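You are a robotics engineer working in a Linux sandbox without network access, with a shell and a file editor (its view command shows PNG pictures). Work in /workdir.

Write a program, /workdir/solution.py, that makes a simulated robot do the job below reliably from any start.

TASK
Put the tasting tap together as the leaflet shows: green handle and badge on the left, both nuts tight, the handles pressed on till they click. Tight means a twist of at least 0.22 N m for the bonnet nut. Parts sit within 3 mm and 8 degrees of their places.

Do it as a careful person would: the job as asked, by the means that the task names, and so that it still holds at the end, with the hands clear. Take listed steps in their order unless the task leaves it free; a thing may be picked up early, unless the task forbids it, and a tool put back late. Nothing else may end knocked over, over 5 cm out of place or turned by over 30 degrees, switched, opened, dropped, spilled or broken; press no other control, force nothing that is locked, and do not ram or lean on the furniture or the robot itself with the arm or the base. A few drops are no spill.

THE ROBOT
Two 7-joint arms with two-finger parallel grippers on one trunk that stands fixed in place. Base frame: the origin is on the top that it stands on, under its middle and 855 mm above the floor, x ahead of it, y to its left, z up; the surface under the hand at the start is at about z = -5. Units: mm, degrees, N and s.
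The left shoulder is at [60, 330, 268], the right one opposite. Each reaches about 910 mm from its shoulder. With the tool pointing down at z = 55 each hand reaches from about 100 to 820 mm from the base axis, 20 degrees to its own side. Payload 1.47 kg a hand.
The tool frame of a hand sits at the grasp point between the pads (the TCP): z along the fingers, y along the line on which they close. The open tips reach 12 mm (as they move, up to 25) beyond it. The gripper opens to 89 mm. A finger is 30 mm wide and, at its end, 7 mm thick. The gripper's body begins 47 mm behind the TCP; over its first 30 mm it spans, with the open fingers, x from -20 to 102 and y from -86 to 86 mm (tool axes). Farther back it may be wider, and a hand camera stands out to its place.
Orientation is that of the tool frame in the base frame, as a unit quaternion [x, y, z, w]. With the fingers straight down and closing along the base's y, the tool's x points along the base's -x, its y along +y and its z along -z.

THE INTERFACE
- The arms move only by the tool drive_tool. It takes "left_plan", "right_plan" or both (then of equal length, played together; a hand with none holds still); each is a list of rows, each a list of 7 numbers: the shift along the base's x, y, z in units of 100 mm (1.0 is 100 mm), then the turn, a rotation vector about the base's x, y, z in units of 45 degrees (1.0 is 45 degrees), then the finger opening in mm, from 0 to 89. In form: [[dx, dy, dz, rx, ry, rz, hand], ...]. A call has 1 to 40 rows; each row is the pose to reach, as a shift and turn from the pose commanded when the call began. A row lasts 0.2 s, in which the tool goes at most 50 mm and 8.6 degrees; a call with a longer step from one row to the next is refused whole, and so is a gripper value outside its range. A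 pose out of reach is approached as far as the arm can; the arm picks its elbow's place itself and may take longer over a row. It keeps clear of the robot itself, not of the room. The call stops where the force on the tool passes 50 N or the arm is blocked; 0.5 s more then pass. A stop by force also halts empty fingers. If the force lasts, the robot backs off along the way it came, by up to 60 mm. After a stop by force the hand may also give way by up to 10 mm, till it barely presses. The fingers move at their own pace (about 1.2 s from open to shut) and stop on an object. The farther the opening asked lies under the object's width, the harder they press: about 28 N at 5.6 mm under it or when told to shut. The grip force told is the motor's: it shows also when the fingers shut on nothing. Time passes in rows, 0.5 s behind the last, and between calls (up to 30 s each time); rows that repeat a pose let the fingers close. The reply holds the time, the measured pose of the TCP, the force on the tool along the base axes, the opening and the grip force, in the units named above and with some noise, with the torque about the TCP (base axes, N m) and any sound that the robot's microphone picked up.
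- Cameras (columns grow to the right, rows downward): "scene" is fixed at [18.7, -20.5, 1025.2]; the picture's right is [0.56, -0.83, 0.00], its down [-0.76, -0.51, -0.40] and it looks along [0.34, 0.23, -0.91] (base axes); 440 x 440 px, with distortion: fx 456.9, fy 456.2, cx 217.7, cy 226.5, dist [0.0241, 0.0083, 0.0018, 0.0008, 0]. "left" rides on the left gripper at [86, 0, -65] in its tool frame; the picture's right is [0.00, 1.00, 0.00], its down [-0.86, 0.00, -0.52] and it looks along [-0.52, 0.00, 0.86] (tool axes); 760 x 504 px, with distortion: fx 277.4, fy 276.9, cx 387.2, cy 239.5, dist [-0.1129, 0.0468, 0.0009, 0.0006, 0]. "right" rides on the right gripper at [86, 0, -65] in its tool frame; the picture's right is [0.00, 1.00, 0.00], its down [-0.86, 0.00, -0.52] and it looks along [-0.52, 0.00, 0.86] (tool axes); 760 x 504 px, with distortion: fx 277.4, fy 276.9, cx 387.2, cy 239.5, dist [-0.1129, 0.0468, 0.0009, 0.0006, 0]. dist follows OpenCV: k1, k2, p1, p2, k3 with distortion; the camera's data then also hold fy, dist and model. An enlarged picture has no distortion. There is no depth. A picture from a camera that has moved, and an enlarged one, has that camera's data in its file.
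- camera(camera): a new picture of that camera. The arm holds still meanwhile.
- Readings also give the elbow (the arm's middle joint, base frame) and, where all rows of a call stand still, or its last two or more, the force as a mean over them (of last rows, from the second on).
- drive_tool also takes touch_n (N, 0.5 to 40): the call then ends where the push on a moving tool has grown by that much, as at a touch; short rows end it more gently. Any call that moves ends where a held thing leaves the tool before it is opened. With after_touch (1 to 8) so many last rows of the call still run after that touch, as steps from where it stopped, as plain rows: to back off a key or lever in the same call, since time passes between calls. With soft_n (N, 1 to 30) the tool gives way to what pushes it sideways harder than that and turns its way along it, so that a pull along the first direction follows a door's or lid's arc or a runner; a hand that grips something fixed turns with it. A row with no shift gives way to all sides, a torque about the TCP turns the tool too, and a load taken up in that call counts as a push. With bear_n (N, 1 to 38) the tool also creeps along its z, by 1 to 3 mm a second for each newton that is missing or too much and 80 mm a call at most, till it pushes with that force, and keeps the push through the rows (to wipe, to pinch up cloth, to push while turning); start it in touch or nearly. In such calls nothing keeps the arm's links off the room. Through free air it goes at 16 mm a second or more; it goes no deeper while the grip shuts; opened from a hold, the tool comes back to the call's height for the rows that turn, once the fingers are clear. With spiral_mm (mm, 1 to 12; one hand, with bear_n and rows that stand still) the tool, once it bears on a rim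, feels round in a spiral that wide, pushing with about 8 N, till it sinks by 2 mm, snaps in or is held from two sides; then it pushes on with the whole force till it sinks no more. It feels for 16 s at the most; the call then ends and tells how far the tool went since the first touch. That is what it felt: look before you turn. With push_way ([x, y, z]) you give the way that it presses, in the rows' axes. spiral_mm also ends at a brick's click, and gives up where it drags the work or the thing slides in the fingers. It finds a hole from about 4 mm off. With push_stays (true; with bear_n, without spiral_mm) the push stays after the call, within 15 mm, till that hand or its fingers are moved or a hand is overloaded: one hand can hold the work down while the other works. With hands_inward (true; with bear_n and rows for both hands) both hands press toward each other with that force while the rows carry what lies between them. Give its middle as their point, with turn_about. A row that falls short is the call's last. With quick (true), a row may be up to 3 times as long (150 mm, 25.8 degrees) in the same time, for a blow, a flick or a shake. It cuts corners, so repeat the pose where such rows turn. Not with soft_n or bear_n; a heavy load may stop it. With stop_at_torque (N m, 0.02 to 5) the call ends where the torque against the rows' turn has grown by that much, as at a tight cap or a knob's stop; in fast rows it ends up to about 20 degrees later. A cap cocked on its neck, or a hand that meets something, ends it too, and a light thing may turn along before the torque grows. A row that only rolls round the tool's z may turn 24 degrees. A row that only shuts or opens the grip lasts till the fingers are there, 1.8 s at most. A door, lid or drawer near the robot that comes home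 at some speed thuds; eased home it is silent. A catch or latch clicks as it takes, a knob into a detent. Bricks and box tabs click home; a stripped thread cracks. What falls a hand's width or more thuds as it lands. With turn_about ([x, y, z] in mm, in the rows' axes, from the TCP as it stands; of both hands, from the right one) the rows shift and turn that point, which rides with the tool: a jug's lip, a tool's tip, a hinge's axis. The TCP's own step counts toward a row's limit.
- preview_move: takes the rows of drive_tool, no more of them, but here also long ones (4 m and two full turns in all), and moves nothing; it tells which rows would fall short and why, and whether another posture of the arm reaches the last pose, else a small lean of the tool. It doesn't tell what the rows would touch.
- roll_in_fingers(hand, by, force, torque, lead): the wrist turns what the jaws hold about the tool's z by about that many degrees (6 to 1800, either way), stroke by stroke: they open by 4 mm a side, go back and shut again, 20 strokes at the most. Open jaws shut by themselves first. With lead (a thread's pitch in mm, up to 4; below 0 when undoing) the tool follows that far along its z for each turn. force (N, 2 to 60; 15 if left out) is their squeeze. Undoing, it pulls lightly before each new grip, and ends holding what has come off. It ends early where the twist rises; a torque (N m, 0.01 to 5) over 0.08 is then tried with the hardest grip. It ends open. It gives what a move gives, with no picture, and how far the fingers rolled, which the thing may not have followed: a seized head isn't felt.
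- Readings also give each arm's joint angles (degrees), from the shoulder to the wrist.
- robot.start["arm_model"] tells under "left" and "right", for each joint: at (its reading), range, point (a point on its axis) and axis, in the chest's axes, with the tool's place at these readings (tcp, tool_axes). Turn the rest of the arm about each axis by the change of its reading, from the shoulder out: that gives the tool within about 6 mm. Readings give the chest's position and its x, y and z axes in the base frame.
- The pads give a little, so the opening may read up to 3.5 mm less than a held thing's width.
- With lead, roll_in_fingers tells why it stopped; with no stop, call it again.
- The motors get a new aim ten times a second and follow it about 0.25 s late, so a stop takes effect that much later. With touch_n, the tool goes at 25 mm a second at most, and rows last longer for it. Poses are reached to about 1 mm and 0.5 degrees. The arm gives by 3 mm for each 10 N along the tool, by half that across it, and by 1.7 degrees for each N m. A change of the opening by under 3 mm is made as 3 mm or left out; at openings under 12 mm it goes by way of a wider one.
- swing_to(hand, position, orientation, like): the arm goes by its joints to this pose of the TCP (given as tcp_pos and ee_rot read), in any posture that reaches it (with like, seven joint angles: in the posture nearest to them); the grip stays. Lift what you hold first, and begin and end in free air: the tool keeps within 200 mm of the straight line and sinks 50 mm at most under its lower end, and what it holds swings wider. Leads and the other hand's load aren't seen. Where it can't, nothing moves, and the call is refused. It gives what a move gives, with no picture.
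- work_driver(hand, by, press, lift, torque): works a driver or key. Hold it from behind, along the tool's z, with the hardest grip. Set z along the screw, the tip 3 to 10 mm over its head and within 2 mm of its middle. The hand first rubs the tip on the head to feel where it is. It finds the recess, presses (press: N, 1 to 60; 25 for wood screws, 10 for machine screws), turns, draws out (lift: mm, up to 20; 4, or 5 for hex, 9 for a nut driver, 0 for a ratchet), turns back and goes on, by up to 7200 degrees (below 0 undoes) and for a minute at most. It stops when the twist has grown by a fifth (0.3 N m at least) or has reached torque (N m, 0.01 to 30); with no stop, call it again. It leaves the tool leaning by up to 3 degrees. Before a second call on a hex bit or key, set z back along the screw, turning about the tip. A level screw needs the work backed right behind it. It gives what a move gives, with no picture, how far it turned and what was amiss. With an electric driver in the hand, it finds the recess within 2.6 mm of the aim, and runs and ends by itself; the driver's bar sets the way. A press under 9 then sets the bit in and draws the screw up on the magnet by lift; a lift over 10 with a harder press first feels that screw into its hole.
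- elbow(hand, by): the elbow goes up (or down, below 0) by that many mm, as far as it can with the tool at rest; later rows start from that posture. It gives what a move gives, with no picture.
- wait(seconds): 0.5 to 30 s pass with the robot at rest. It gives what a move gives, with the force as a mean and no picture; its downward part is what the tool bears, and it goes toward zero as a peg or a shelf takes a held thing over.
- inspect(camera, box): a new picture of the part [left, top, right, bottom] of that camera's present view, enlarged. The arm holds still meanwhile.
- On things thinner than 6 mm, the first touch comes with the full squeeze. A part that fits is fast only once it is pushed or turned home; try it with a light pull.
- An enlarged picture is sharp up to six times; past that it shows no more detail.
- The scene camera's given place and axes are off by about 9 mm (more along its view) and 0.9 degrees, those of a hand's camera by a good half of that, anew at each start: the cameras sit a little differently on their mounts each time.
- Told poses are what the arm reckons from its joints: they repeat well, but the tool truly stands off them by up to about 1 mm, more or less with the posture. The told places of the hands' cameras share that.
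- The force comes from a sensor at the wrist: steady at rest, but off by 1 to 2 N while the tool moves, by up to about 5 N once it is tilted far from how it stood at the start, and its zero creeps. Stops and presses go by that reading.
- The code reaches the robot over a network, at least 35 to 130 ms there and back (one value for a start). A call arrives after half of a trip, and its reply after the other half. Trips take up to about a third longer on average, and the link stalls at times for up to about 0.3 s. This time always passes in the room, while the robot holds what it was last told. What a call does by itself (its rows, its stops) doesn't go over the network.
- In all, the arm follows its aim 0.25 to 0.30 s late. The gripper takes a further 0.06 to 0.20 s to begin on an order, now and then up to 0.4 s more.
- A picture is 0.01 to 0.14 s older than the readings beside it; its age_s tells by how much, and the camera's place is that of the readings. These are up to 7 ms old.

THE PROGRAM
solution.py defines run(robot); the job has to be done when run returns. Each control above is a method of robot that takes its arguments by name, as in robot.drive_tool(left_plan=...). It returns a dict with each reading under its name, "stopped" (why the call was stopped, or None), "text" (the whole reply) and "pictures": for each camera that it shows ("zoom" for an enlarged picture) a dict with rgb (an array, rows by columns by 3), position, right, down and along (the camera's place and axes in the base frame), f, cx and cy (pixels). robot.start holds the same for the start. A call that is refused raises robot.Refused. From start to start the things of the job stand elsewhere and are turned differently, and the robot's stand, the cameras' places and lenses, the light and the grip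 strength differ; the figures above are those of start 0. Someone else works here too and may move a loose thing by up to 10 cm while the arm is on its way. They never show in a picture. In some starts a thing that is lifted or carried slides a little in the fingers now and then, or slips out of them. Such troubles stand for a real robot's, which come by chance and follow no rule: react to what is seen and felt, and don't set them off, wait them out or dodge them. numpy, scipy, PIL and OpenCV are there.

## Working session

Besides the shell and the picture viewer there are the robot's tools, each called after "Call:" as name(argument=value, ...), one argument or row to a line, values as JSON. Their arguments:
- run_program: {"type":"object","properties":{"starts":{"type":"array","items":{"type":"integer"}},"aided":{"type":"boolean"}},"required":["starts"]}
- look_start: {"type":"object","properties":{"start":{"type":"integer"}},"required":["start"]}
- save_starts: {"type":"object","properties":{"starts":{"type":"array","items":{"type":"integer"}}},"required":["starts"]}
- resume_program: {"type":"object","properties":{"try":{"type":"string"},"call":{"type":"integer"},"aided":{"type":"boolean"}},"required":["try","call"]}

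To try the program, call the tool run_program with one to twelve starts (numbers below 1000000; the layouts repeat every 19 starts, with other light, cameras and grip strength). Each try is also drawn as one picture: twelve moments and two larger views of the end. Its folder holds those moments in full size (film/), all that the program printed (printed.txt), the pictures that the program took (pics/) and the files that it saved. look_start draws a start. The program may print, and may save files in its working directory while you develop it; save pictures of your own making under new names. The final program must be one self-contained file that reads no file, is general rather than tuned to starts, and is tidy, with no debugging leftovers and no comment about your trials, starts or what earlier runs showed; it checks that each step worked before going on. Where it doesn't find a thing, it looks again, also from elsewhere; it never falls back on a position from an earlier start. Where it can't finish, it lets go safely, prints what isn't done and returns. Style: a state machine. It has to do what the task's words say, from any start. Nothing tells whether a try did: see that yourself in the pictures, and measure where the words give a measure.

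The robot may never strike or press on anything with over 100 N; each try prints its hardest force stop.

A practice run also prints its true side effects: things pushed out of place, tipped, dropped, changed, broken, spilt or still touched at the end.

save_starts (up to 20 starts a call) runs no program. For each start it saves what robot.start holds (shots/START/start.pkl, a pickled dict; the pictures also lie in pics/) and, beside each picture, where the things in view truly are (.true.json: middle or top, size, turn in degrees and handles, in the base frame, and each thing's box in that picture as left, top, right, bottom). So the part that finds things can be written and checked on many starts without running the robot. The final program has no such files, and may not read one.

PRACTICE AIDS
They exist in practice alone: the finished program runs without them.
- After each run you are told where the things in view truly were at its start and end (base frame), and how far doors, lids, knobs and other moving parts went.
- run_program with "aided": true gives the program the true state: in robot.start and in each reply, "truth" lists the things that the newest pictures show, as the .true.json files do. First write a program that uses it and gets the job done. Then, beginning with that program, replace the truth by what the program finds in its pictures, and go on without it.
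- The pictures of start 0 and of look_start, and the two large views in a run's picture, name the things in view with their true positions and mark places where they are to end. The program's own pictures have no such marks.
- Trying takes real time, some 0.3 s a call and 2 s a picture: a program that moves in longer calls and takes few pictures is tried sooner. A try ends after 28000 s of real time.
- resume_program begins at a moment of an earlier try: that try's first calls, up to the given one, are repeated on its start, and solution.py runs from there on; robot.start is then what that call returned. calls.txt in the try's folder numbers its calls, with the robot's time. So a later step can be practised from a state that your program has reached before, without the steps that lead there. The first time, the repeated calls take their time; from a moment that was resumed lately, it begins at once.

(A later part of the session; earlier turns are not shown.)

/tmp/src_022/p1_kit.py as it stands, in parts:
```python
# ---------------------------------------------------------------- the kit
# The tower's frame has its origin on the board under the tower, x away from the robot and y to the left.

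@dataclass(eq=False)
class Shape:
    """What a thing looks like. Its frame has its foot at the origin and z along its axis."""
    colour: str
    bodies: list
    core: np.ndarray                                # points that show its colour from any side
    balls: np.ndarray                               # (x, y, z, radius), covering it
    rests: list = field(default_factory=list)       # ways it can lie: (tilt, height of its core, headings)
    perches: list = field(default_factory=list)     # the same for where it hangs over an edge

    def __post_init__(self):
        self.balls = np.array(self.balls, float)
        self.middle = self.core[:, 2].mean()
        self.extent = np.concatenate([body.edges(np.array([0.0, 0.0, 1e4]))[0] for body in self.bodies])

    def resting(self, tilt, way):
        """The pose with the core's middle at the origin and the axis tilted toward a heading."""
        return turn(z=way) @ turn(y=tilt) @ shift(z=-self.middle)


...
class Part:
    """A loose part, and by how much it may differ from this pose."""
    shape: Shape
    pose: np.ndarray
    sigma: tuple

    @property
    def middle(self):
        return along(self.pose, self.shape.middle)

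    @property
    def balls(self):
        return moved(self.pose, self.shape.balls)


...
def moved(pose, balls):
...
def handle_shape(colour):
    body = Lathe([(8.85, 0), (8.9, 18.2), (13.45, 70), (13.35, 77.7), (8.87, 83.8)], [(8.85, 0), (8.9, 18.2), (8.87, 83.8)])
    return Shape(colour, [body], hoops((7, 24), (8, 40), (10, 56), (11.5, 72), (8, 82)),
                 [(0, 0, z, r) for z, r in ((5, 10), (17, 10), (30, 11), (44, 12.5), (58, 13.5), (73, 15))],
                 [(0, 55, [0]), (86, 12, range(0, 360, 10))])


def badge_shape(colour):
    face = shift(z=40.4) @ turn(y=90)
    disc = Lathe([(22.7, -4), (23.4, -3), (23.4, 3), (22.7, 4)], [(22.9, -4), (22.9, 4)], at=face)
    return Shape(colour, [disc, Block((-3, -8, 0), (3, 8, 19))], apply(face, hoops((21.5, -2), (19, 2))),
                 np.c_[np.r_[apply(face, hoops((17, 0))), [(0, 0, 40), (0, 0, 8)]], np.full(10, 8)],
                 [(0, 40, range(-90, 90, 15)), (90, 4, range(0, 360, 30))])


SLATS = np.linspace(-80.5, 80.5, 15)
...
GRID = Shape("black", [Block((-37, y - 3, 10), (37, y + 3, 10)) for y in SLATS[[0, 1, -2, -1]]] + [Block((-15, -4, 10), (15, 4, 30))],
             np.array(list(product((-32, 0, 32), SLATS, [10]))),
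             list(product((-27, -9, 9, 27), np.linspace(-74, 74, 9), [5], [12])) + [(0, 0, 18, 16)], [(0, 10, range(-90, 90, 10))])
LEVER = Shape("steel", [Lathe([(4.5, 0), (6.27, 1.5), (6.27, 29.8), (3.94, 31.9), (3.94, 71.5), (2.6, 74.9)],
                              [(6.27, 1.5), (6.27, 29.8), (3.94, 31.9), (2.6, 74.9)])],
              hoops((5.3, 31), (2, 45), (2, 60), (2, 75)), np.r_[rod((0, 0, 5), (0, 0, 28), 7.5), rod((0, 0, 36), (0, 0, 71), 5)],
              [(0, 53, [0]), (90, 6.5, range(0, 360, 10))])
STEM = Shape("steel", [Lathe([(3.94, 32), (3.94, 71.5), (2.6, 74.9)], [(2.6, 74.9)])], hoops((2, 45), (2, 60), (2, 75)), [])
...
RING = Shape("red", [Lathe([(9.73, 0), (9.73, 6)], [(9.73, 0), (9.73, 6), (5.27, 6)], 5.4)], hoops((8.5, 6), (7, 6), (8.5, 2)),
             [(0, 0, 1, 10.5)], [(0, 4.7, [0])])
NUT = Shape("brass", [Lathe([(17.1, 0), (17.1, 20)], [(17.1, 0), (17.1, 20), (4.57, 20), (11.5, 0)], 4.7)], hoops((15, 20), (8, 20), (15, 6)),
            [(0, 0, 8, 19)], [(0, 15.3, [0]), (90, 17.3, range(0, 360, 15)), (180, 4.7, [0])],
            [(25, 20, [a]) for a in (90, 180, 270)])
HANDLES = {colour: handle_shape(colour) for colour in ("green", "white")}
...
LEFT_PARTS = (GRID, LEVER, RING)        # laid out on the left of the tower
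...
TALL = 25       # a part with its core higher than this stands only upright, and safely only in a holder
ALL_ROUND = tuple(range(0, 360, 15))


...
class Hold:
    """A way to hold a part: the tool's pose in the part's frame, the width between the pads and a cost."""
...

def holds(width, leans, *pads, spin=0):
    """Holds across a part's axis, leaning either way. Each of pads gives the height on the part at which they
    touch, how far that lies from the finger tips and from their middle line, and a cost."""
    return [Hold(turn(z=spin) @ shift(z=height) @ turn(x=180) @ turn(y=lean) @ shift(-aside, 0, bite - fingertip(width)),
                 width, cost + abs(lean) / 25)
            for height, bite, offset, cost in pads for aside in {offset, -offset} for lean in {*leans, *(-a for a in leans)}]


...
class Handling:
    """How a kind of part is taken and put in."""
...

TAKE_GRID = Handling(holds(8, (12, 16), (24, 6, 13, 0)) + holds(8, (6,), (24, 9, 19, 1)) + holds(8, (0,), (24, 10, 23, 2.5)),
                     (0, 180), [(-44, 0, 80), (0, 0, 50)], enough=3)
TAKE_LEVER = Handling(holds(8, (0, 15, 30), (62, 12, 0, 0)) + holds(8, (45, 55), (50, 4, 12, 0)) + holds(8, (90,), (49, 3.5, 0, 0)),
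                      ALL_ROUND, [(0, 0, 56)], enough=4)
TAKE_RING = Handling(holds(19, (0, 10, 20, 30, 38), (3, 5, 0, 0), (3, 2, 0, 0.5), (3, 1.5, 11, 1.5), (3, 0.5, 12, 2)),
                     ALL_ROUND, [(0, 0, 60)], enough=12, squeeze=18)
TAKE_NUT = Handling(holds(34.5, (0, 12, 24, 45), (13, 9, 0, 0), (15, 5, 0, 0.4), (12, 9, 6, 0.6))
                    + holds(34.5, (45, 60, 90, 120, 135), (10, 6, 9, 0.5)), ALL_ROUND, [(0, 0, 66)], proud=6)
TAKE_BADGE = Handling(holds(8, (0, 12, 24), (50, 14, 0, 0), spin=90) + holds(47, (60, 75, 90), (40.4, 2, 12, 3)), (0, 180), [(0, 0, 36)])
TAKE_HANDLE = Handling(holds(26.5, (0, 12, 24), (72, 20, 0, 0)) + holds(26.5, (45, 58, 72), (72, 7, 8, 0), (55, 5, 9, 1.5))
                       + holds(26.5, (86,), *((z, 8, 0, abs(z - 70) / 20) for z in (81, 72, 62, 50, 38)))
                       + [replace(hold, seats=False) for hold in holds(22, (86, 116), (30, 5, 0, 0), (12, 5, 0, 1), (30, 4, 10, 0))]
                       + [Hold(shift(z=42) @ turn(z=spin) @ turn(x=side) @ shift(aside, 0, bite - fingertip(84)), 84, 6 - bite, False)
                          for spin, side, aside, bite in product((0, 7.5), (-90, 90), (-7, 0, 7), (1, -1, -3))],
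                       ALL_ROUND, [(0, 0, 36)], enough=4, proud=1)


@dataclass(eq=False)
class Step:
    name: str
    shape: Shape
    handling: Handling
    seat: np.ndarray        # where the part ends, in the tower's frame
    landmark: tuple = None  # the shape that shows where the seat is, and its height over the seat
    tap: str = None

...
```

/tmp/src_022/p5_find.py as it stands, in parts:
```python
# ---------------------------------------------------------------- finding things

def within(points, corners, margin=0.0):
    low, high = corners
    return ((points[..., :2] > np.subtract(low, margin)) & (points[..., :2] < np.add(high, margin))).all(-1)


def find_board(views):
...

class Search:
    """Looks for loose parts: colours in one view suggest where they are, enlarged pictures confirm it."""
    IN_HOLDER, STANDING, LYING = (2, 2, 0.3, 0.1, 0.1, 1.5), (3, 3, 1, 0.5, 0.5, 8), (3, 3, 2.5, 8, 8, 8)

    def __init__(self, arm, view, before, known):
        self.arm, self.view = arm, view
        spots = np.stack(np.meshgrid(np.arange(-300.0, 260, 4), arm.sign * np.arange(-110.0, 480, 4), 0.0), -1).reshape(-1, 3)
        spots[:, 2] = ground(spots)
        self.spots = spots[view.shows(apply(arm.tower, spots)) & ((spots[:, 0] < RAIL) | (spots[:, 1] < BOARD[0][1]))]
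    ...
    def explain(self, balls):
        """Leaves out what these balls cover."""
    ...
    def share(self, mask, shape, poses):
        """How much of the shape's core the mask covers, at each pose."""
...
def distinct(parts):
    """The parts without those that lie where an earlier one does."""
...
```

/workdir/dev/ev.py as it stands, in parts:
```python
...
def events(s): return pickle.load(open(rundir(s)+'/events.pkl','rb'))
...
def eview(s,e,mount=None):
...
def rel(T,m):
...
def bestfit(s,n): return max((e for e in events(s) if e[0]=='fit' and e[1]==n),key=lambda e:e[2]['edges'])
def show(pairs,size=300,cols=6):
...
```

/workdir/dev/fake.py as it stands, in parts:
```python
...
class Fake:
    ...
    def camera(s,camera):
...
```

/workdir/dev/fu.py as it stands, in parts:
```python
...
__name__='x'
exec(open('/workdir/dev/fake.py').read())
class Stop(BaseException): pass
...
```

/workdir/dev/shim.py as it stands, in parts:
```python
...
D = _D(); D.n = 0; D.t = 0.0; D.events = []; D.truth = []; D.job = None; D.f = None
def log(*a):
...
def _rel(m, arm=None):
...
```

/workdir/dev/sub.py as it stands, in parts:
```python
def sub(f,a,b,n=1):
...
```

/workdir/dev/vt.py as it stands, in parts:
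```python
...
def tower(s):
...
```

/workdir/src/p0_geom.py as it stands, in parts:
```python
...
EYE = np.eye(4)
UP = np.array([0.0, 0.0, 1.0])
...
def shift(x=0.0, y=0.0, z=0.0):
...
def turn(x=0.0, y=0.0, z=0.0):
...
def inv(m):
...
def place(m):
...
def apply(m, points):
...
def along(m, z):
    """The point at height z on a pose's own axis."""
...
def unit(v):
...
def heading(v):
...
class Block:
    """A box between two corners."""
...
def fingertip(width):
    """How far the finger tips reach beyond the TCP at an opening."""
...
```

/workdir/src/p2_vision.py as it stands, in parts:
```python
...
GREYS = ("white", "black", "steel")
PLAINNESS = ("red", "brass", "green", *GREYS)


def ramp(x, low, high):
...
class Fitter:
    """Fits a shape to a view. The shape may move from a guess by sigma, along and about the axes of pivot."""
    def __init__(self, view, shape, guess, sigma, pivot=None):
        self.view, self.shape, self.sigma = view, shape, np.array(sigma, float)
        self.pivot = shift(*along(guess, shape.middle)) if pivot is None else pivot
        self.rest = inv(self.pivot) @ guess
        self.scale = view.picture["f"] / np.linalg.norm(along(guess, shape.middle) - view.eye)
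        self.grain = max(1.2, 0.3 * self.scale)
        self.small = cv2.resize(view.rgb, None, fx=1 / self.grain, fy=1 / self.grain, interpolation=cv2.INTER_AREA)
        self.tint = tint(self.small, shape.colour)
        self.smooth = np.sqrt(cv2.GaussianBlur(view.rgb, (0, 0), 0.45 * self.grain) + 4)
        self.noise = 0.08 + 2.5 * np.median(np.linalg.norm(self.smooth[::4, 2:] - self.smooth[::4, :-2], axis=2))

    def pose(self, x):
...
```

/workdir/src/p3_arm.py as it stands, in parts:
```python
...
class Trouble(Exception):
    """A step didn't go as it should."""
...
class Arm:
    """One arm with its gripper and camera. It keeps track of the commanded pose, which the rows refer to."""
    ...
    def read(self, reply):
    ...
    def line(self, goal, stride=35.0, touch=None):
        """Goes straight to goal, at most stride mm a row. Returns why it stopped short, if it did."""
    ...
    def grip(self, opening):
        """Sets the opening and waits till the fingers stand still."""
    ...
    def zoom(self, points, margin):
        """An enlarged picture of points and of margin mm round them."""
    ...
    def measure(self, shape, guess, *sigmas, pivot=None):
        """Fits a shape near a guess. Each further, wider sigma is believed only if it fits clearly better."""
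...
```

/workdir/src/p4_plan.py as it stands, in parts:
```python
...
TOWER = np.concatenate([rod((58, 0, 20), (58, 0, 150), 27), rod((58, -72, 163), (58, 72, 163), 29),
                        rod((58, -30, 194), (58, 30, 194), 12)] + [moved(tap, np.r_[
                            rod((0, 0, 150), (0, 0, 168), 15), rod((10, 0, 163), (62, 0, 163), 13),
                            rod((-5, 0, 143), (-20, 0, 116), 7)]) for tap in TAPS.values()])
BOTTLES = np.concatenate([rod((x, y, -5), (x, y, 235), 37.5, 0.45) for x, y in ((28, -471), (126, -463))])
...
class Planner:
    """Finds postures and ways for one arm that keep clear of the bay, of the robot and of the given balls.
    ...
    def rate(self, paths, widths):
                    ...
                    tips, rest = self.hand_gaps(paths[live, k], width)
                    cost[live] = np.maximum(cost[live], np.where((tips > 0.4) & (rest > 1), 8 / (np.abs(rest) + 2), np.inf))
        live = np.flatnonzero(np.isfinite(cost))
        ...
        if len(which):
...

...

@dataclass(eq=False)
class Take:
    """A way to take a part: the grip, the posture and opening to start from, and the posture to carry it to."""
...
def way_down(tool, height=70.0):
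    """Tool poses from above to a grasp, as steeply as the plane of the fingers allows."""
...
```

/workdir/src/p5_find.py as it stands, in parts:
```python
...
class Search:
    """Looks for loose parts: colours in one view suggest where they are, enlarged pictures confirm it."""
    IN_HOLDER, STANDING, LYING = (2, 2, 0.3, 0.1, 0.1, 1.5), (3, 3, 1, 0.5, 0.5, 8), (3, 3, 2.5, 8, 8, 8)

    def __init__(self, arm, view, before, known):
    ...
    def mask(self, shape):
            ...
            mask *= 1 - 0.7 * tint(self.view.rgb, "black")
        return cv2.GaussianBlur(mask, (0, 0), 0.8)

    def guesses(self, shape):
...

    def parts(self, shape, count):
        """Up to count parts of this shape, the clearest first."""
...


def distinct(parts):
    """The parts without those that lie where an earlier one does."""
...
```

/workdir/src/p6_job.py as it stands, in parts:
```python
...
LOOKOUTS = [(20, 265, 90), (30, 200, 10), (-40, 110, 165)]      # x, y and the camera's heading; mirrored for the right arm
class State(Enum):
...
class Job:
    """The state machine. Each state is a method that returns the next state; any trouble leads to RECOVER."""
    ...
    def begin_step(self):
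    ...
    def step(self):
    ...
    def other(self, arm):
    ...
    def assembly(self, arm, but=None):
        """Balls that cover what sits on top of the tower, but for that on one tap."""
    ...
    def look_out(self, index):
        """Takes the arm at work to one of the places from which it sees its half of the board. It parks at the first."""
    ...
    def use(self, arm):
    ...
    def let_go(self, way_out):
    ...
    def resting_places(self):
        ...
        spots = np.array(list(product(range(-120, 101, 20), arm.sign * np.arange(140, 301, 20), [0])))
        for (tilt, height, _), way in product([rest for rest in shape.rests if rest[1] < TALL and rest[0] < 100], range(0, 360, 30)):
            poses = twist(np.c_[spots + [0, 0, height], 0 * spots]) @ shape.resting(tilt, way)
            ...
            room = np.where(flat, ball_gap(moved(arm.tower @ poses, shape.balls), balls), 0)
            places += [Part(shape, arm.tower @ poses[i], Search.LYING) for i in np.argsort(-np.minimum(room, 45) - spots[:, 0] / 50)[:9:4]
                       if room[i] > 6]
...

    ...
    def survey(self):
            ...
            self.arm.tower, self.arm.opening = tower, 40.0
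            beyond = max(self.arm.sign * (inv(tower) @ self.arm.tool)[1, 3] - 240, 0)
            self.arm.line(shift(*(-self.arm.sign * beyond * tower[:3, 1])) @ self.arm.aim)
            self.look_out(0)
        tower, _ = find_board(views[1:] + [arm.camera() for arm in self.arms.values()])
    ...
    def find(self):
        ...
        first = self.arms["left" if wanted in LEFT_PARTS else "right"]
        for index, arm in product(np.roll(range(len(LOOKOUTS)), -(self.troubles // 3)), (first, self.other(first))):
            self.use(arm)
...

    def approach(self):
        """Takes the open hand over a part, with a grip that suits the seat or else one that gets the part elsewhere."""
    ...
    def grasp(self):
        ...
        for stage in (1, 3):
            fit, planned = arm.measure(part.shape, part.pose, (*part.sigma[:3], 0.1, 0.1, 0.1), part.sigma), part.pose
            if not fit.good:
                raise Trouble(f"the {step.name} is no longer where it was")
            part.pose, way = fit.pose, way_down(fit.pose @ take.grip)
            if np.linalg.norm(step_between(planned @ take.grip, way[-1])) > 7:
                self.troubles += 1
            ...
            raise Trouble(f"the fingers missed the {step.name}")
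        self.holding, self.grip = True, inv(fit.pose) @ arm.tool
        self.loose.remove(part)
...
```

```bash
cd /workdir && python - <<'EOF'
exec(open('/workdir/dev/sub.py').read())
sub('p6_job.py','''            beyond = max(self.arm.sign * (inv(tower) @ self.arm.tool)[1, 3] - 240, 0)
            self.arm.line(shift(*(-self.arm.sign * beyond * tower[:3, 1])) @ self.arm.aim)
''','''            through_frame = max((inv(tower) @ self.arm.tool)[1, 3] - 240, 0)
            self.arm.line(shift(*(-through_frame * tower[:3, 1])) @ self.arm.aim)
''')
# --- kit
sub('p1_kit.py','''# ways it can lie: (tilt, height of its core, headings)''','''# ways it can lie: (tilt, height of its core, turns about the vertical)''')
sub('p1_kit.py','''where it hangs over an edge''','''where it lies on an edge or leans
    echoes: list = field(default_factory=list)      # moves after which it looks much the same''')
sub('p1_kit.py','''        """The pose with the core's middle at the origin and the axis tilted toward a heading."""
        return turn(z=way) @ turn(y=tilt) @ shift(z=-self.middle)''','''        """The pose with the core's middle at the origin, tilted and then turned about the vertical."""
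        return turn(z=way) @ tilt @ shift(z=-self.middle)''')
sub('p1_kit.py','''[(0, 55, [0]), (86, 12, range(0, 360, 10))])''','''[(EYE, 55, [0]), (turn(y=86), 12, range(0, 360, 10))], [(turn(y=tilt), 24, ALL_ROUND) for tilt in (70, 110)],
                 [shift(z=100) @ turn(x=180)])''')
sub('p1_kit.py','''[(0, 40, range(-90, 90, 15)), (90, 4, range(0, 360, 30))])''','''[(EYE, 40, range(-90, 90, 15)), (turn(y=90), 4, range(0, 360, 30))], [],
                 [face @ turn(z=spin) @ inv(face) for spin in range(30, 360, 30)])''')
sub('p1_kit.py','''[(0, 0, 18, 16)], [(0, 10, range(-90, 90, 10))])''','''[(0, 0, 18, 16)], [(EYE, 10, range(-90, 90, 10))],
             [(tilt, 36, ALL_ROUND) for tilt in (turn(x=18), turn(y=45))], [shift(y=y) for y in (-23, -11.5, 11.5, 23)])''')
sub('p1_kit.py','''[(0, 53, [0]), (90, 6.5, range(0, 360, 10))])''','''[(EYE, 53, [0]), (turn(y=90), 6.5, range(0, 360, 10))], [], [shift(z=75) @ turn(x=180), shift(z=-12), shift(z=12)])''')
sub('p1_kit.py','''[(0, 4.7, [0])])''','''[(EYE, 4.7, [0])], [(turn(y=90), 9.7, range(0, 180, 30))])''')
sub('p1_kit.py','''[(0, 15.3, [0]), (90, 17.3, range(0, 360, 15)), (180, 4.7, [0])],
            [(25, 20, [a]) for a in (90, 180, 270)])''','''[(EYE, 15.3, [0]), (turn(y=90), 17.3, ALL_ROUND), (turn(y=180), 4.7, [0])],
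            [(turn(y=25), 20, [way]) for way in (90, 180, 270)], [shift(z=20) @ turn(x=180)])''')
sub('p1_kit.py','''ALL_ROUND = tuple(range(0, 360, 15))
''','')
sub('p1_kit.py','''and y to the left.
''','''and y to the left.

ALL_ROUND = tuple(range(0, 360, 15))

''')
s=open('src/p1_kit.py').read()
i=s.index('def holds('); j=s.index('@dataclass(eq=False)\nclass Handling')
s=s[:i]+'''def holds(width, leans, *pads, skews=(EYE,), best=-4, seats=True):
    """Holds across a part's axis, leaning either way (below 0 the camera is low), and skewed about where the pads touch.
    Each of pads gives that height on the part, how far it lies from the finger tips and from their middle line, and a cost."""
    return [Hold(shift(z=height) @ skew @ turn(x=180) @ turn(y=lean) @ shift(-aside, 0, bite - fingertip(width)),
                 width, cost + abs(lean - best) / 25, seats)
            for (height, bite, offset, cost), skew in product(pads, skews)
            for aside, lean in product({offset, -offset}, {*leans, *(-a for a in leans)})]


'''+s[j:]
i=s.index('TAKE_GRID = '); j=s.index('@dataclass(eq=False)\nclass Step')
s=s[:i]+'''TAKE_GRID = Handling(holds(8, (12, 16), (24, 6, 13, 0)) + holds(8, (6,), (24, 9, 19, 1)) + holds(8, (0,), (24, 10, 23, 2.5))
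                     + holds(8, (0,), (24, 10, 0, 0), seats=False) + holds(8, (35, 55), (24, 7, 7, 0), seats=False)
                     + holds(74, (0,), (6, 3, 0, 0), skews=[shift(y=y) @ turn(z=90) for y in (-70, -35, 35, 70)], seats=False)
                     + holds(74, (20, 45), (5, 2, 13, 2), skews=[shift(y=y) @ turn(z=90) for y in (-70, 70)], seats=False),
                     (0, 180), [(-44, 0, 80), (0, 0, 50)], enough=3)
TAKE_LEVER = Handling(holds(8, (0, 15, 30), (62, 12, 0, 0)) + holds(8, (45, 60), (50, 3, 12, 0), (68, 3, 12, 1))
                      + holds(8, (90,), (52, 3.5, 0, 0), (75, 3.5, 0, 1)) + holds(12.5, (90,), (15, 3.5, 0, 0), seats=False)
                      + holds(12.5, (60, 120, 140), (20, 3, 12, 0), seats=False),
                      ALL_ROUND, [(0, 0, 56)], enough=4)
TAKE_RING = Handling(holds(19, (0, 10, 20, 30, 38), (3, 5, 0, 0), (3, 2, 0, 0.5), (3, 1.5, 11, 1.5), (3, 0.5, 12, 2))
                     + holds(19, (50,), (3, 3, 11, 2), (3, 1, 12.5, 2)), ALL_ROUND, [(0, 0, 60)], enough=12, squeeze=18)
TAKE_NUT = Handling(holds(34.5, (0, 12, 24, 45), (13, 9, 0, 0), (15, 5, 0, 0.4), (12, 9, 6, 0.6))
                    + holds(34.5, (45, 60, 90, 120, 135), (10, 6, 9, 0.5)), ALL_ROUND, [(0, 0, 66)], proud=6)
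TAKE_BADGE = Handling(holds(8, (0, 12, 24, 40), (46, 12, 0, 0), skews=[turn(z=90)], best=-24)
                      + holds(47, (45, 65, 90, 120), (40.4, 1.5, 12, 3), skews=[turn(x=a) for a in (0, -35, 35)]),
                      (0, 180), [(0, 0, 36)])
TAKE_HANDLE = Handling(holds(26.5, (0, 12, 24), (72, 20, 0, 0)) + holds(26.5, (45, 58, 72), (72, 7, 8, 0), (55, 5, 9, 1.5))
                       + holds(26.5, (86,), *((z, 8, 0, abs(z - 70) / 20) for z in (81, 72, 62, 50, 38)))
                       + holds(22, (86, 116, 135), (30, 5, 0, 0), (12, 5, 0, 1), (30, 4, 10, 0), seats=False)
                       + holds(84, (0, 7.5), *((42, bite, aside, 6 - bite) for bite, aside in ((1, 0), (1, 7), (-1, 7), (-3, 7))),
                               skews=[turn(x=90), turn(x=-90)], seats=False),
                       ALL_ROUND, [(0, 0, 36)], enough=4, proud=1)


'''+s[j:]
open('src/p1_kit.py','w').write(s)
sub('p6_job.py','rest[1] < TALL and rest[0] < 100]','rest[1] < TALL and rest[0][2, 2] > -0.5]')
sub('p4_plan.py','(tips > 0.4)','(tips > 0)')
# --- finder
sub('p5_find.py','''    IN_HOLDER, STANDING, LYING = (2, 2, 0.3, 0.1, 0.1, 1.5), (3, 3, 1, 0.5, 0.5, 8), (3, 3, 2.5, 8, 8, 8)
''','''    IN_HOLDER, STANDING, LYING, ANYHOW = (2, 2, 0.3, 0.1, 0.1, 1.5), (3, 3, 1, 0.5, 0.5, 8), (3, 3, 2.5, 8, 8, 8), (5, 5, 8, 12, 12, 12)
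''')
sub('p5_find.py','''        return cv2.GaussianBlur(mask, (0, 0), 0.8)
''','''        too_wide = ramp(cv2.GaussianBlur(mask, (0, 0), np.ptp(shape.extent, axis=0).max() / 4), 0.3, 1.0)
        return cv2.GaussianBlur(mask, (0, 0), 0.8) * (1 - too_wide)
''')
s=open('src/p5_find.py').read()
i=s.index('    def parts(self'); j=s.index('def distinct(')
s=s[:i]+'''    def confirm(self, rivals):
        """The best fit of guesses that lie in one line of sight, and its sigma. A poor fit is tried again more freely."""
        shape, fits = rivals[0].shape, []
        view = self.arm.zoom(np.concatenate([apply(part.pose, shape.extent) for part in rivals]), 12)
        for part in rivals:
            fits.append((Fitter(view, shape, part.pose, part.sigma).fit(), part.sigma))
            if fits[-1][0].score > (0.6 if part.sigma == self.IN_HOLDER else 0.88):
                return fits[-1]
        best = max(fits, key=lambda fit: fit[0].score)
        while best[0].score > 0.3:
            free = max((Fitter(view, shape, best[0].pose @ echo, self.ANYHOW).fit() for echo in [EYE] + shape.echoes), key=lambda fit: fit.score)
            if free.score < best[0].score + (0.02 if best[1] == self.ANYHOW else 0.06):
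                break
            best = free, self.ANYHOW
        return best

    def parts(self, shape, count):
        """Up to count parts of this shape, the clearest first."""
        view, guesses, found = self.view, self.guesses(shape), []
        while sum(part.score > CLEAR for part in found) < count:
            guesses = [part for part in guesses if self.share(self.open, shape, part.pose) > 0.4]
            if not guesses:
                break
            ray = unit(guesses[0].middle - view.eye)
            rivals = [part for part in guesses if np.linalg.norm(np.cross(part.middle - view.eye, ray)) < 30]
            guesses = [part for part in guesses if part not in rivals]
            fit, sigma = self.confirm(rivals)
            if fit.good:
                found.append(Part(shape, fit.pose, sigma, fit.score))
                if fit.score > CLEAR:
                    self.explain(found[-1].balls)
        return distinct(sorted(found, key=lambda part: -part.score))[:count]


'''+s[j:]
open('src/p5_find.py','w').write(s)
sub('p1_kit.py','''    """A loose part, and by how much it may differ from this pose."""
    shape: Shape
    pose: np.ndarray
    sigma: tuple
''','''    """A loose part, by how much it may differ from this pose, and how well it was seen."""
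    shape: Shape
    pose: np.ndarray
    sigma: tuple
    score: float = 0.0
''')
sub('p2_vision.py','''PLAINNESS = ("red", "brass", "green", *GREYS)
''','''PLAINNESS = ("red", "brass", "green", *GREYS)
CLEAR = 0.62    # a fit's score that leaves no doubt
''')
EOF
python dev/sc.py 38 40 45 49 53 | head -40
```

```text
BADGE carry 17 med 0.85 53:401 e0.83 c0.62 53:367 e0.81 c0.82 40:400 e0.81 c0.88
BADGE check 12 med 0.88 45:527 e0.32 c0.62 45:530 e0.33 c0.58 45:533 e0.35 c0.89
BADGE find 92 med 0.56 45:512 e0.00 c0.00 45:513 e0.00 c0.00 45:632 e0.00 c0.00
BADGE grasp 21 med 0.92 45:571 e0.80 c1.00 53:360 e0.82 c1.00 45:383 e0.86 c0.99
BADGE insert 17 med 0.86 38:379 e0.85 c0.16 53:406 e0.70 c0.62 53:372 e0.77 c0.81
COLLAR insert 20 med 0.85 38:193 e0.74 c0.68 40:128 e0.80 c0.75 49:217 e0.79 c0.88
COLLARS calibrate 50 med 0.88 53:19 e0.73 c0.87 53:40 e0.78 c1.00 53:49 e0.80 c0.90
GRID carry 5 med 0.68 45:94 e0.56 c0.98 40:88 e0.63 c1.00 53:109 e0.68 c0.94
GRID check 5 med 0.80 53:122 e0.65 c1.00 45:107 e0.71 c1.00 38:100 e0.80 c1.00
GRID find 13 med 0.38 53:91 e0.20 c0.59 53:92 e0.27 c0.60 53:90 e0.32 c0.67
GRID grasp 12 med 0.69 53:76 e0.25 c0.55 45:84 e0.55 c1.00 53:73 e0.59 c1.00
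GRID insert 5 med 0.69 45:99 e0.51 c1.00 53:114 e0.68 c1.00 40:93 e0.69 c1.00
HANDLE carry 8 med 0.85 40:578 e0.89 c0.28 38:446 e0.86 c0.41 53:475 e0.84 c0.72
HANDLE check 32 med 0.31 53:817 e0.20 c0.06 53:564 e0.21 c0.05 53:874 e0.24 c0.12
HANDLE find 426 med 0.16 53:348 e0.13 c0.00 53:303 e0.14 c0.00 53:416 e0.14 c0.00
HANDLE grasp 16 med 0.87 38:395 e0.78 c1.00 49:405 e0.78 c1.00 38:398 e0.79 c1.00
HANDLE insert 7 med 0.83 40:585 e0.75 c0.40 53:482 e0.80 c0.67 38:411 e0.81 c0.94
LEVER carry 10 med 0.81 45:132 e0.68 c1.00 53:147 e0.73 c1.00 45:164 e0.76 c1.00
LEVER find 27 med 0.74 53:68 e0.66 c0.64 45:79 e0.71 c0.55 38:72 e0.72 c0.53
LEVER grasp 20 med 0.78 45:125 e0.73 c0.88 45:122 e0.73 c0.86 53:137 e0.73 c0.93
LEVER insert 10 med 0.88 38:130 e0.83 c1.00 40:161 e0.84 c1.00 45:170 e0.86 c1.00
NUT carry 10 med 0.92 45:273 e0.91 c0.61 53:322 e0.90 c0.92 38:254 e0.92 c0.92
NUT check 20 med 0.81 53:333 e0.75 c0.75 38:265 e0.78 c0.75 45:347 e0.81 c0.76
NUT find 17 med 0.88 53:255 e0.81 c0.92 53:301 e0.83 c0.92 53:254 e0.86 c0.83
NUT grasp 26 med 0.89 40:321 e0.96 c0.25 40:298 e0.96 c0.25 38:244 e0.85 c0.88
NUT insert 17 med 0.89 53:481 e0.67 c0.72 40:584 e0.82 c0.33 40:535 e0.73 c0.67
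NUT tighten 10 med 0.81 53:291 e0.77 c0.79 53:337 e0.78 c0.79 45:351 e0.83 c0.71
RING carry 10 med 0.88 45:196 e0.94 c0.12 45:227 e0.95 c0.28 40:186 e0.97 c0.26
RING check 10 med 0.83 53:220 e0.83 c0.75 53:251 e0.82 c0.79 38:200 e0.84 c0.75
RING find 47 med 0.81 53:84 e0.71 c1.00 53:65 e0.71 c1.00 53:162 e0.72 c1.00
RING grasp 20 med 0.94 45:217 e0.89 c1.00 38:182 e0.91 c1.00 53:200 e0.91 c1.00
RING insert 20 med 0.80 40:356 e0.22 c0.29 45:233 e0.92 c0.14 45:202 e0.92 c0.17
SLOT insert 17 med 0.63 45:395 e0.54 c0.54 40:454 e0.60 c0.62 45:438 e0.59 c1.00
STEM check 10 med 0.92 45:176 e0.82 c0.97 40:135 e0.85 c0.82 45:143 e0.89 c0.98
```

```bash
cd /workdir && python - <<'EOF'
exec(open('/workdir/dev/ev.py').read())
show([(45,84),(45,99),(53,73),(53,122)],600,2)
EOF
```

```text
(no output)
```

View /tmp/a.png

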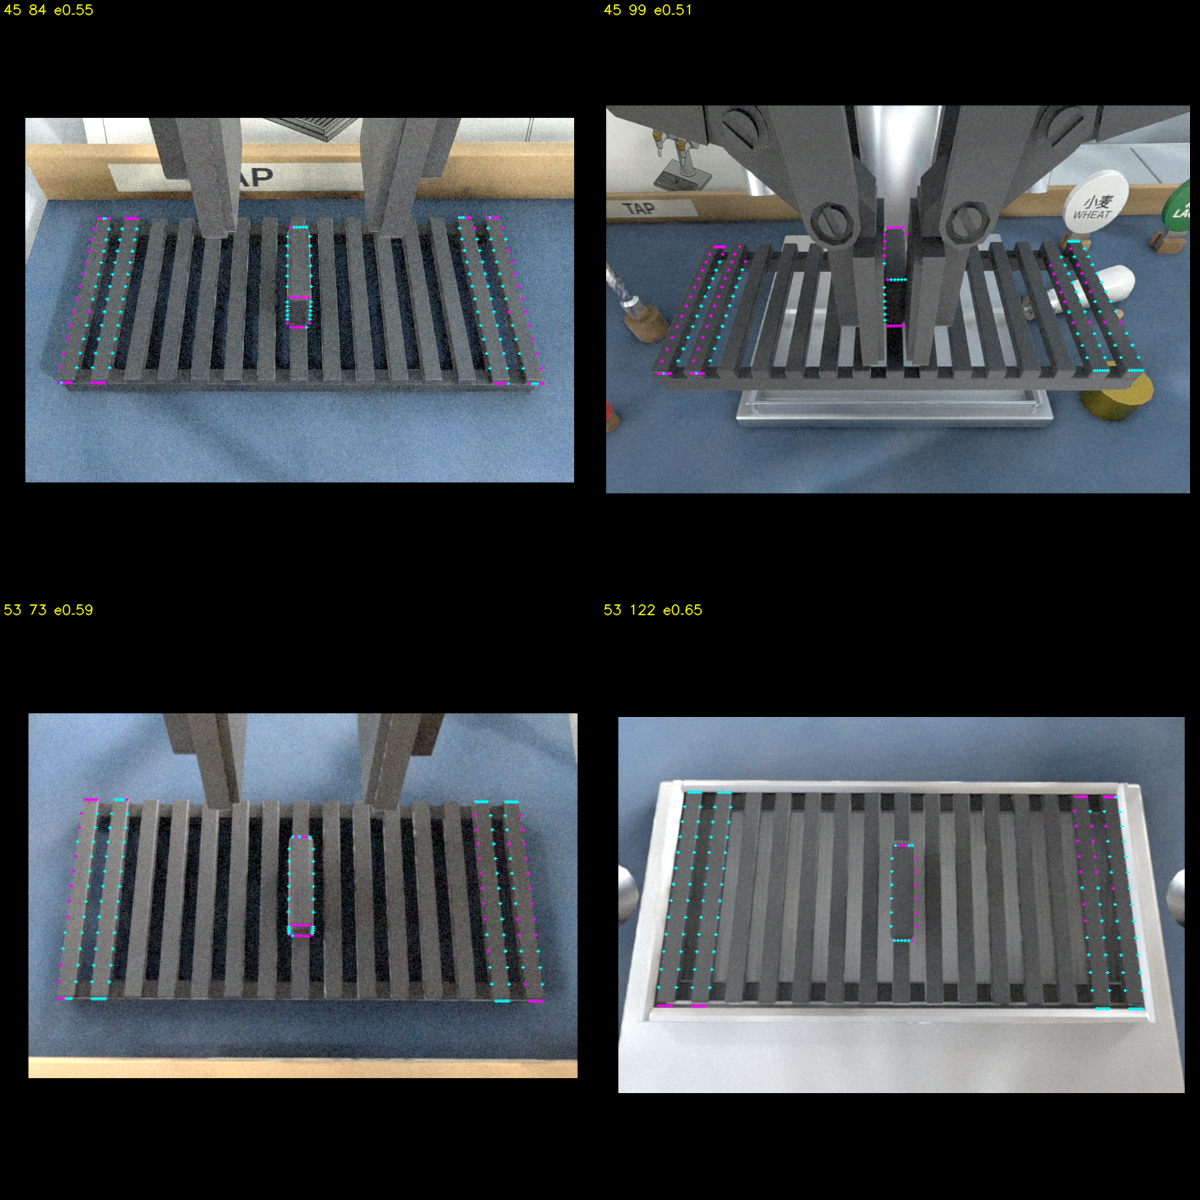

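```bash
cd /workdir && python - <<'EOF'
exec(open('/workdir/dev/sub.py').read())
sub('p1_kit.py','''looks much the same
''','''looks much the same
    grain: float = 0.3                              # its finest detail that counts
''')
sub('p2_vision.py','max(1.2, 0.3 * self.scale)','shape.grain * max(4, self.scale)')
EOF
cat > /tmp/t.py <<'EOF'
exec(open('/workdir/dev/ev.py').read())
es=[(s,bestfit(s,n)) for s,n in [(45,84),(45,99),(45,94),(53,73),(53,122),(40,88),(45,107),(47,75)]]
bad=[(s,bestfit(s,n)) for s,n in [(53,76),(47,96),(47,97),(53,90)]]
V={(s,e[1]):eview(s,e) for s,e in es+bad}
base=list(GRID.bodies)
for name,bodies in (('now',base),('more',[Block((-37, y - 3, 10), (37, y + 3, 10)) for y in SLATS[[0,1,3,5,-6,-4,-2,-1]]]+base[-1:])):
  for g in (.3,.45,.6,.75):
    GRID.grain=g; GRID.bodies=bodies; o=[]; d=[]
    for s,e in es+bad:
        f=Fitter(V[s,e[1]],GRID,e[2]['guess'],e[2]['sigma'],e[2]['pivot']).fit(); o.append(f.edges); d.append(np.linalg.norm(place(f.pose)-place(e[2]['pose'])))
    sh=[Fitter(V[s,e[1]],GRID,e[2]['pose']@shift(y=11.5),(1,1,1,1,1,1)).fit().edges for s,e in es[::2]]
    print(name,g,np.array(o),np.max(d[:8]).round(1),np.array(sh))
EOF
python /tmp/t.py
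```

```text
now 0.3 [0.55 0.51 0.56 0.59 0.65 0.63 0.71 0.85 0.25 0.52 0.27 0.32] 0.0 [0.4  0.51 0.54 0.48]
now 0.45 [0.61 0.58 0.68 0.68 0.71 0.7  0.79 0.88 0.26 0.51 0.35 0.37] 0.7 [0.48 0.6  0.59 0.54]
now 0.6 [0.65 0.63 0.72 0.72 0.8  0.76 0.83 0.88 0.28 0.58 0.4  0.39] 0.9 [0.51 0.63 0.62 0.58]
now 0.75 [0.67 0.64 0.73 0.74 0.85 0.81 0.85 0.89 0.26 0.56 0.39 0.42] 0.5 [0.53 0.64 0.62 0.6 ]
more 0.3 [0.56 0.56 0.53 0.58 0.72 0.68 0.71 0.83 0.21 0.48 0.23 0.33] 1.7 [0.48 0.52 0.61 0.54]
more 0.45 [0.64 0.62 0.63 0.66 0.69 0.76 0.79 0.86 0.24 0.49 0.29 0.36] 0.8 [0.56 0.56 0.6  0.62]
more 0.6 [0.68 0.72 0.69 0.71 0.8  0.81 0.83 0.86 0.25 0.54 0.31 0.41] 2.4 [0.59 0.63 0.69 0.65]
more 0.75 [0.6  0.69 0.57 0.75 0.85 0.81 0.84 0.88 0.23 0.6  0.32 0.4 ] 3.9 [0.59 0.65 0.73 0.67]
```

```bash
cd /workdir && python - <<'EOF'
exec(open('/workdir/dev/sub.py').read())
import re
sub('p1_kit.py','for y in (-23, -11.5, 11.5, 23)])','for y in (-23, -11.5, 11.5, 23)], 0.5)')
s=open('src/p5_find.py').read()
i=s.index('    def confirm(self'); j=s.index('    def parts(self')
s=s[:i]+s[j:]
s=s.replace('''    IN_HOLDER, STANDING, LYING, ANYHOW = (2, 2, 0.3, 0.1, 0.1, 1.5), (3, 3, 1, 0.5, 0.5, 8), (3, 3, 2.5, 8, 8, 8), (5, 5, 8, 12, 12, 12)
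''','')
s=s.replace('''finding things

''','''finding things

# How far a part may be shifted and turned from where it is thought to be
IN_HOLDER, STANDING, LYING, ANYHOW = (2, 2, 0.3, 0.1, 0.1, 1.5), (3, 3, 1, 0.5, 0.5, 8), (3, 3, 2.5, 8, 8, 8), (5, 5, 8, 12, 12, 12)


''')
s=s.replace('''class Search:''','''def recognise(arm, guesses):
    """The part that an enlarged picture shows at or near one of some guesses, or None."""
    shape, fits = guesses[0].shape, []
    view = arm.zoom(np.concatenate([apply(part.pose, shape.extent) for part in guesses]), 2 * max(guesses[0].sigma[:3]) + 6)
    for part in guesses:
        fit = Fitter(view, shape, part.pose, part.sigma).fit()
        if fit.score > (0.6 if part.sigma == IN_HOLDER else 0.88):
            return Part(shape, fit.pose, part.sigma, fit.score)
        fits.append((fit, part.sigma))
    fit, sigma = max(fits, key=lambda pair: pair[0].score)
    while fit.score > 0.3:
        freer = max((Fitter(view, shape, fit.pose @ echo, ANYHOW).fit() for echo in [EYE] + shape.echoes), key=lambda fit: fit.score)
        if freer.score < fit.score + (0.02 if sigma == ANYHOW else 0.06):
            break
        fit, sigma = freer, ANYHOW
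    return Part(shape, fit.pose, sigma, fit.score) if fit.good else None


class Search:''')
s=s.replace('''            fit, sigma = self.confirm(rivals)
            if fit.good:
                found.append(Part(shape, fit.pose, sigma, fit.score))
                if fit.score > CLEAR:
                    self.explain(found[-1].balls)
''','''            if part := recognise(self.arm, rivals):
                found.append(part)
                if part.score > CLEAR:
                    self.explain(part.balls)
''')
s=re.sub(r'self\.(IN_HOLDER|STANDING|LYING)',r'\1',s)
open('src/p5_find.py','w').write(s)
s=open('src/p6_job.py').read()
s=re.sub(r'Search\.(IN_HOLDER|STANDING|LYING)',r'\1',s)
i=s.index('        for index, arm in product(np.roll'); j=s.index('    def approach(self')
s=s[:i]+'''        self.loose, seen = [part for part in self.loose if part.shape is not wanted], []
        for index, arm in product(np.roll(range(len(LOOKOUTS)), -(self.troubles // 3)), (first, self.other(first))):
            self.use(arm)
            self.look_out(index)
            search = Search(arm, arm.camera(), self.first_views[arm][index], np.r_[moved(arm.tower, np.r_[TOWER, BOTTLES]), self.assembly(arm)])
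            for shape in sorted(dict.fromkeys(shapes), key=lambda shape: PLAINNESS.index(shape.colour)):
                if shape is wanted:
                    seen += search.parts(shape, shapes.count(shape))
                elif (shape in LEFT_PARTS) == (arm.side == "left"):
                    parts = search.parts(shape, shapes.count(shape))
                    parts += [replace(part, score=min(part.score, CLEAR)) for part in self.loose if part.shape is shape]
                    self.loose = [part for part in self.loose if part.shape is not shape] + clearest(parts, shapes.count(shape))
            if any(part.score > CLEAR for part in seen):
                seen = [part for part in seen if part.score > CLEAR]
                break
        if not seen:
            self.offered = True
            raise Trouble(f"the {self.step.name} isn't found")
        self.loose += clearest(seen, shapes.count(wanted))
        return State.APPROACH

'''+s[j:]
s=s.replace('''            fit, planned = arm.measure(part.shape, part.pose, (*part.sigma[:3], 0.1, 0.1, 0.1), part.sigma), part.pose
            if not fit.good:
                raise Trouble(f"the {step.name} is no longer where it was")
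            part.pose, way = fit.pose, way_down(fit.pose @ take.grip)
''','''            seen, planned = recognise(arm, [part]), part.pose
            if seen is None:
                raise Trouble(f"the {step.name} is no longer where it was")
            part.pose, part.sigma, way = seen.pose, seen.sigma, way_down(seen.pose @ take.grip)
''').replace("True, inv(fit.pose) @ arm.tool","True, inv(part.pose) @ arm.tool")
open('src/p6_job.py','w').write(s)
s=open('src/p5_find.py').read()
s=s.replace('distinct(sorted(found, key=lambda part: -part.score))[:count]','clearest(found, count)')
s=s[:s.index('def distinct')]+'''def clearest(parts, count):
    """That many of the parts at the most, none of them twice, the clearest first."""
    parts = sorted(parts, key=lambda part: -part.score)
    return [part for i, part in enumerate(parts) if all(np.linalg.norm(part.middle - other.middle) > 12 for other in parts[:i])][:count]


'''
open('src/p5_find.py','w').write(s)
sub('/workdir/dev/fake.py','Search.LYING)','LYING,1.)')
EOF
cat > dev/x_drop.py <<'EOF'

# ---- emulated drops: every part is let fall once on its way
import random
random.seed()
D.dropped = set(); D.plan = None; Job.PATIENCE = 7
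_travel, _trace, _swing, _finish = Planner.travel, Arm.trace, Arm.swing, Job.finish
def _fall(arm):
    D.plan = None; D.dropped.add(D.job.step.name); w = arm.opening
    log('DROP', D.job.step.name, _rel(arm.tool @ inv(D.job.grip)))
    arm.grip(arm.width + 10); arm.grip(w); raise Trouble('dropped ' + D.job.step.name)
def _t(self, q, load=None):
    if load is not None and D.job.step.name not in D.dropped: D.plan = D.plan or random.choice(['walk', 'swing', 'swing'])
    r = _travel(self, q, load)
    if r and D.plan: _fall(self.arm)
    return r
def _tr(self, steps, touch=None):
    if D.plan == 'walk': _trace(self, steps[:random.randint(1, len(steps))]); _fall(self)
    return _trace(self, steps, touch)
def _sw(self, q):
    if D.plan and random.random() < .75: _swing(self, self.q + random.uniform(.05, .95) * (q - self.q)); _fall(self)
    return _swing(self, q)
def _fin(self):
    if self.todo and len(self.first_views) == 2:
        st = self.todo.pop(0); print('GAVE UP', st.name); log('GAVEUP', st.name); self.begin_step()
        if self.holding: self.let_go([])
        if st.shape is LEVER: self.todo = [s for s in self.todo if s.tap != st.tap]
        if self.todo: return State.FIND
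    return _finish(self)
def _tight(self): self.done.append(self.todo.pop(0)); self.begin_step(); return State.FIND
Planner.travel, Arm.trace, Arm.swing, Job.finish, Job.tighten = _t, _tr, _sw, _fin, _tight
_print = print
def print(*a, **k):
    if k or str(a[0]).startswith(('GAVE', 'Not', 'The')): _print(*a, **k)
EOF
cat > /tmp/t.py <<'EOF'
exec(open('/workdir/dev/ev.py').read())
import time
class A:
    def zoom(s,*a): return s.v
for n in (95,96,199,315):
    es=[e for e in events(47) if e[0]=='fit' and e[1]==n]; a=A(); a.v=eview(47,es[0]); t=time.time()
    p=recognise(a,[Part(GRID,e[2]['guess'],LYING) for e in es]); print(n,p and (rel(es[0][2]['tower'],p.pose),round(p.score,2),along(p.pose,15)),round(time.time()-t,1))
EOF
python /tmp/t.py; sh dev/fakeall.sh 7 15
```

```text
95 ('(48.8,97.9,-5.2 tilt 4.1@11)', np.float64(0.7), array([394.49, 116.56,  12.75])) 1.4
96 ('(50.3,107.2,23.2 tilt 15.5@102)', np.float64(0.82), array([395.78, 129.51,  40.62])) 1.9
199 ('(56.3,109.0,2.8 tilt 10.4@88)', np.float64(0.55), array([402.8 , 129.26,  20.57])) 1.4
315 ('(54.0,78.8,10.1 tilt 7.2@-55)', np.float64(0.56), array([397.1 ,  95.24,  27.93])) 0.8
7: HIDDEN insert green handle NUT 0.0|OK| robot 682 s, cpu 38 s, calls 437|
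15: HIDDEN insert white handle NUT 0.0|OK| robot 713 s, cpu 101 s, calls 459|
```

```bash
cd /workdir && python - <<'EOF'
exec(open('/workdir/dev/sub.py').read())
sub('p5_find.py','2 * max(guesses[0].sigma[:3]) + 6)','8 + shape.size / 5)')
sub('p5_find.py','np.ptp(shape.extent, axis=0).max() / 4','shape.size / 4')
sub('p1_kit.py','''for body in self.bodies])

''','''for body in self.bodies])
        self.size = np.ptp(self.extent, axis=0).max()

''')
sub('p5_find.py','''        freer = max((Fitter(view, shape, fit.pose @ echo, ANYHOW).fit() for echo in [EYE] + shape.echoes), key=lambda fit: fit.score)
''','''        poses = [fit.pose, shift(*15 * unit(view.eye - place(fit.pose))) @ fit.pose] + [fit.pose @ echo for echo in shape.echoes]
        freer = max((Fitter(view, shape, pose, ANYHOW).fit() for pose in poses), key=lambda fit: fit.score)
''')
EOF
sh dev/fakeall.sh 0 13 && ./build.sh dbg x_drop.py && rm -rf /tmp/src_023 && cp -r src /tmp/src_023
```

```text
0: OK| robot 653 s, cpu 43 s, calls 428|
13: OK| robot 652 s, cpu 44 s, calls 422|
1687 solution.py
```

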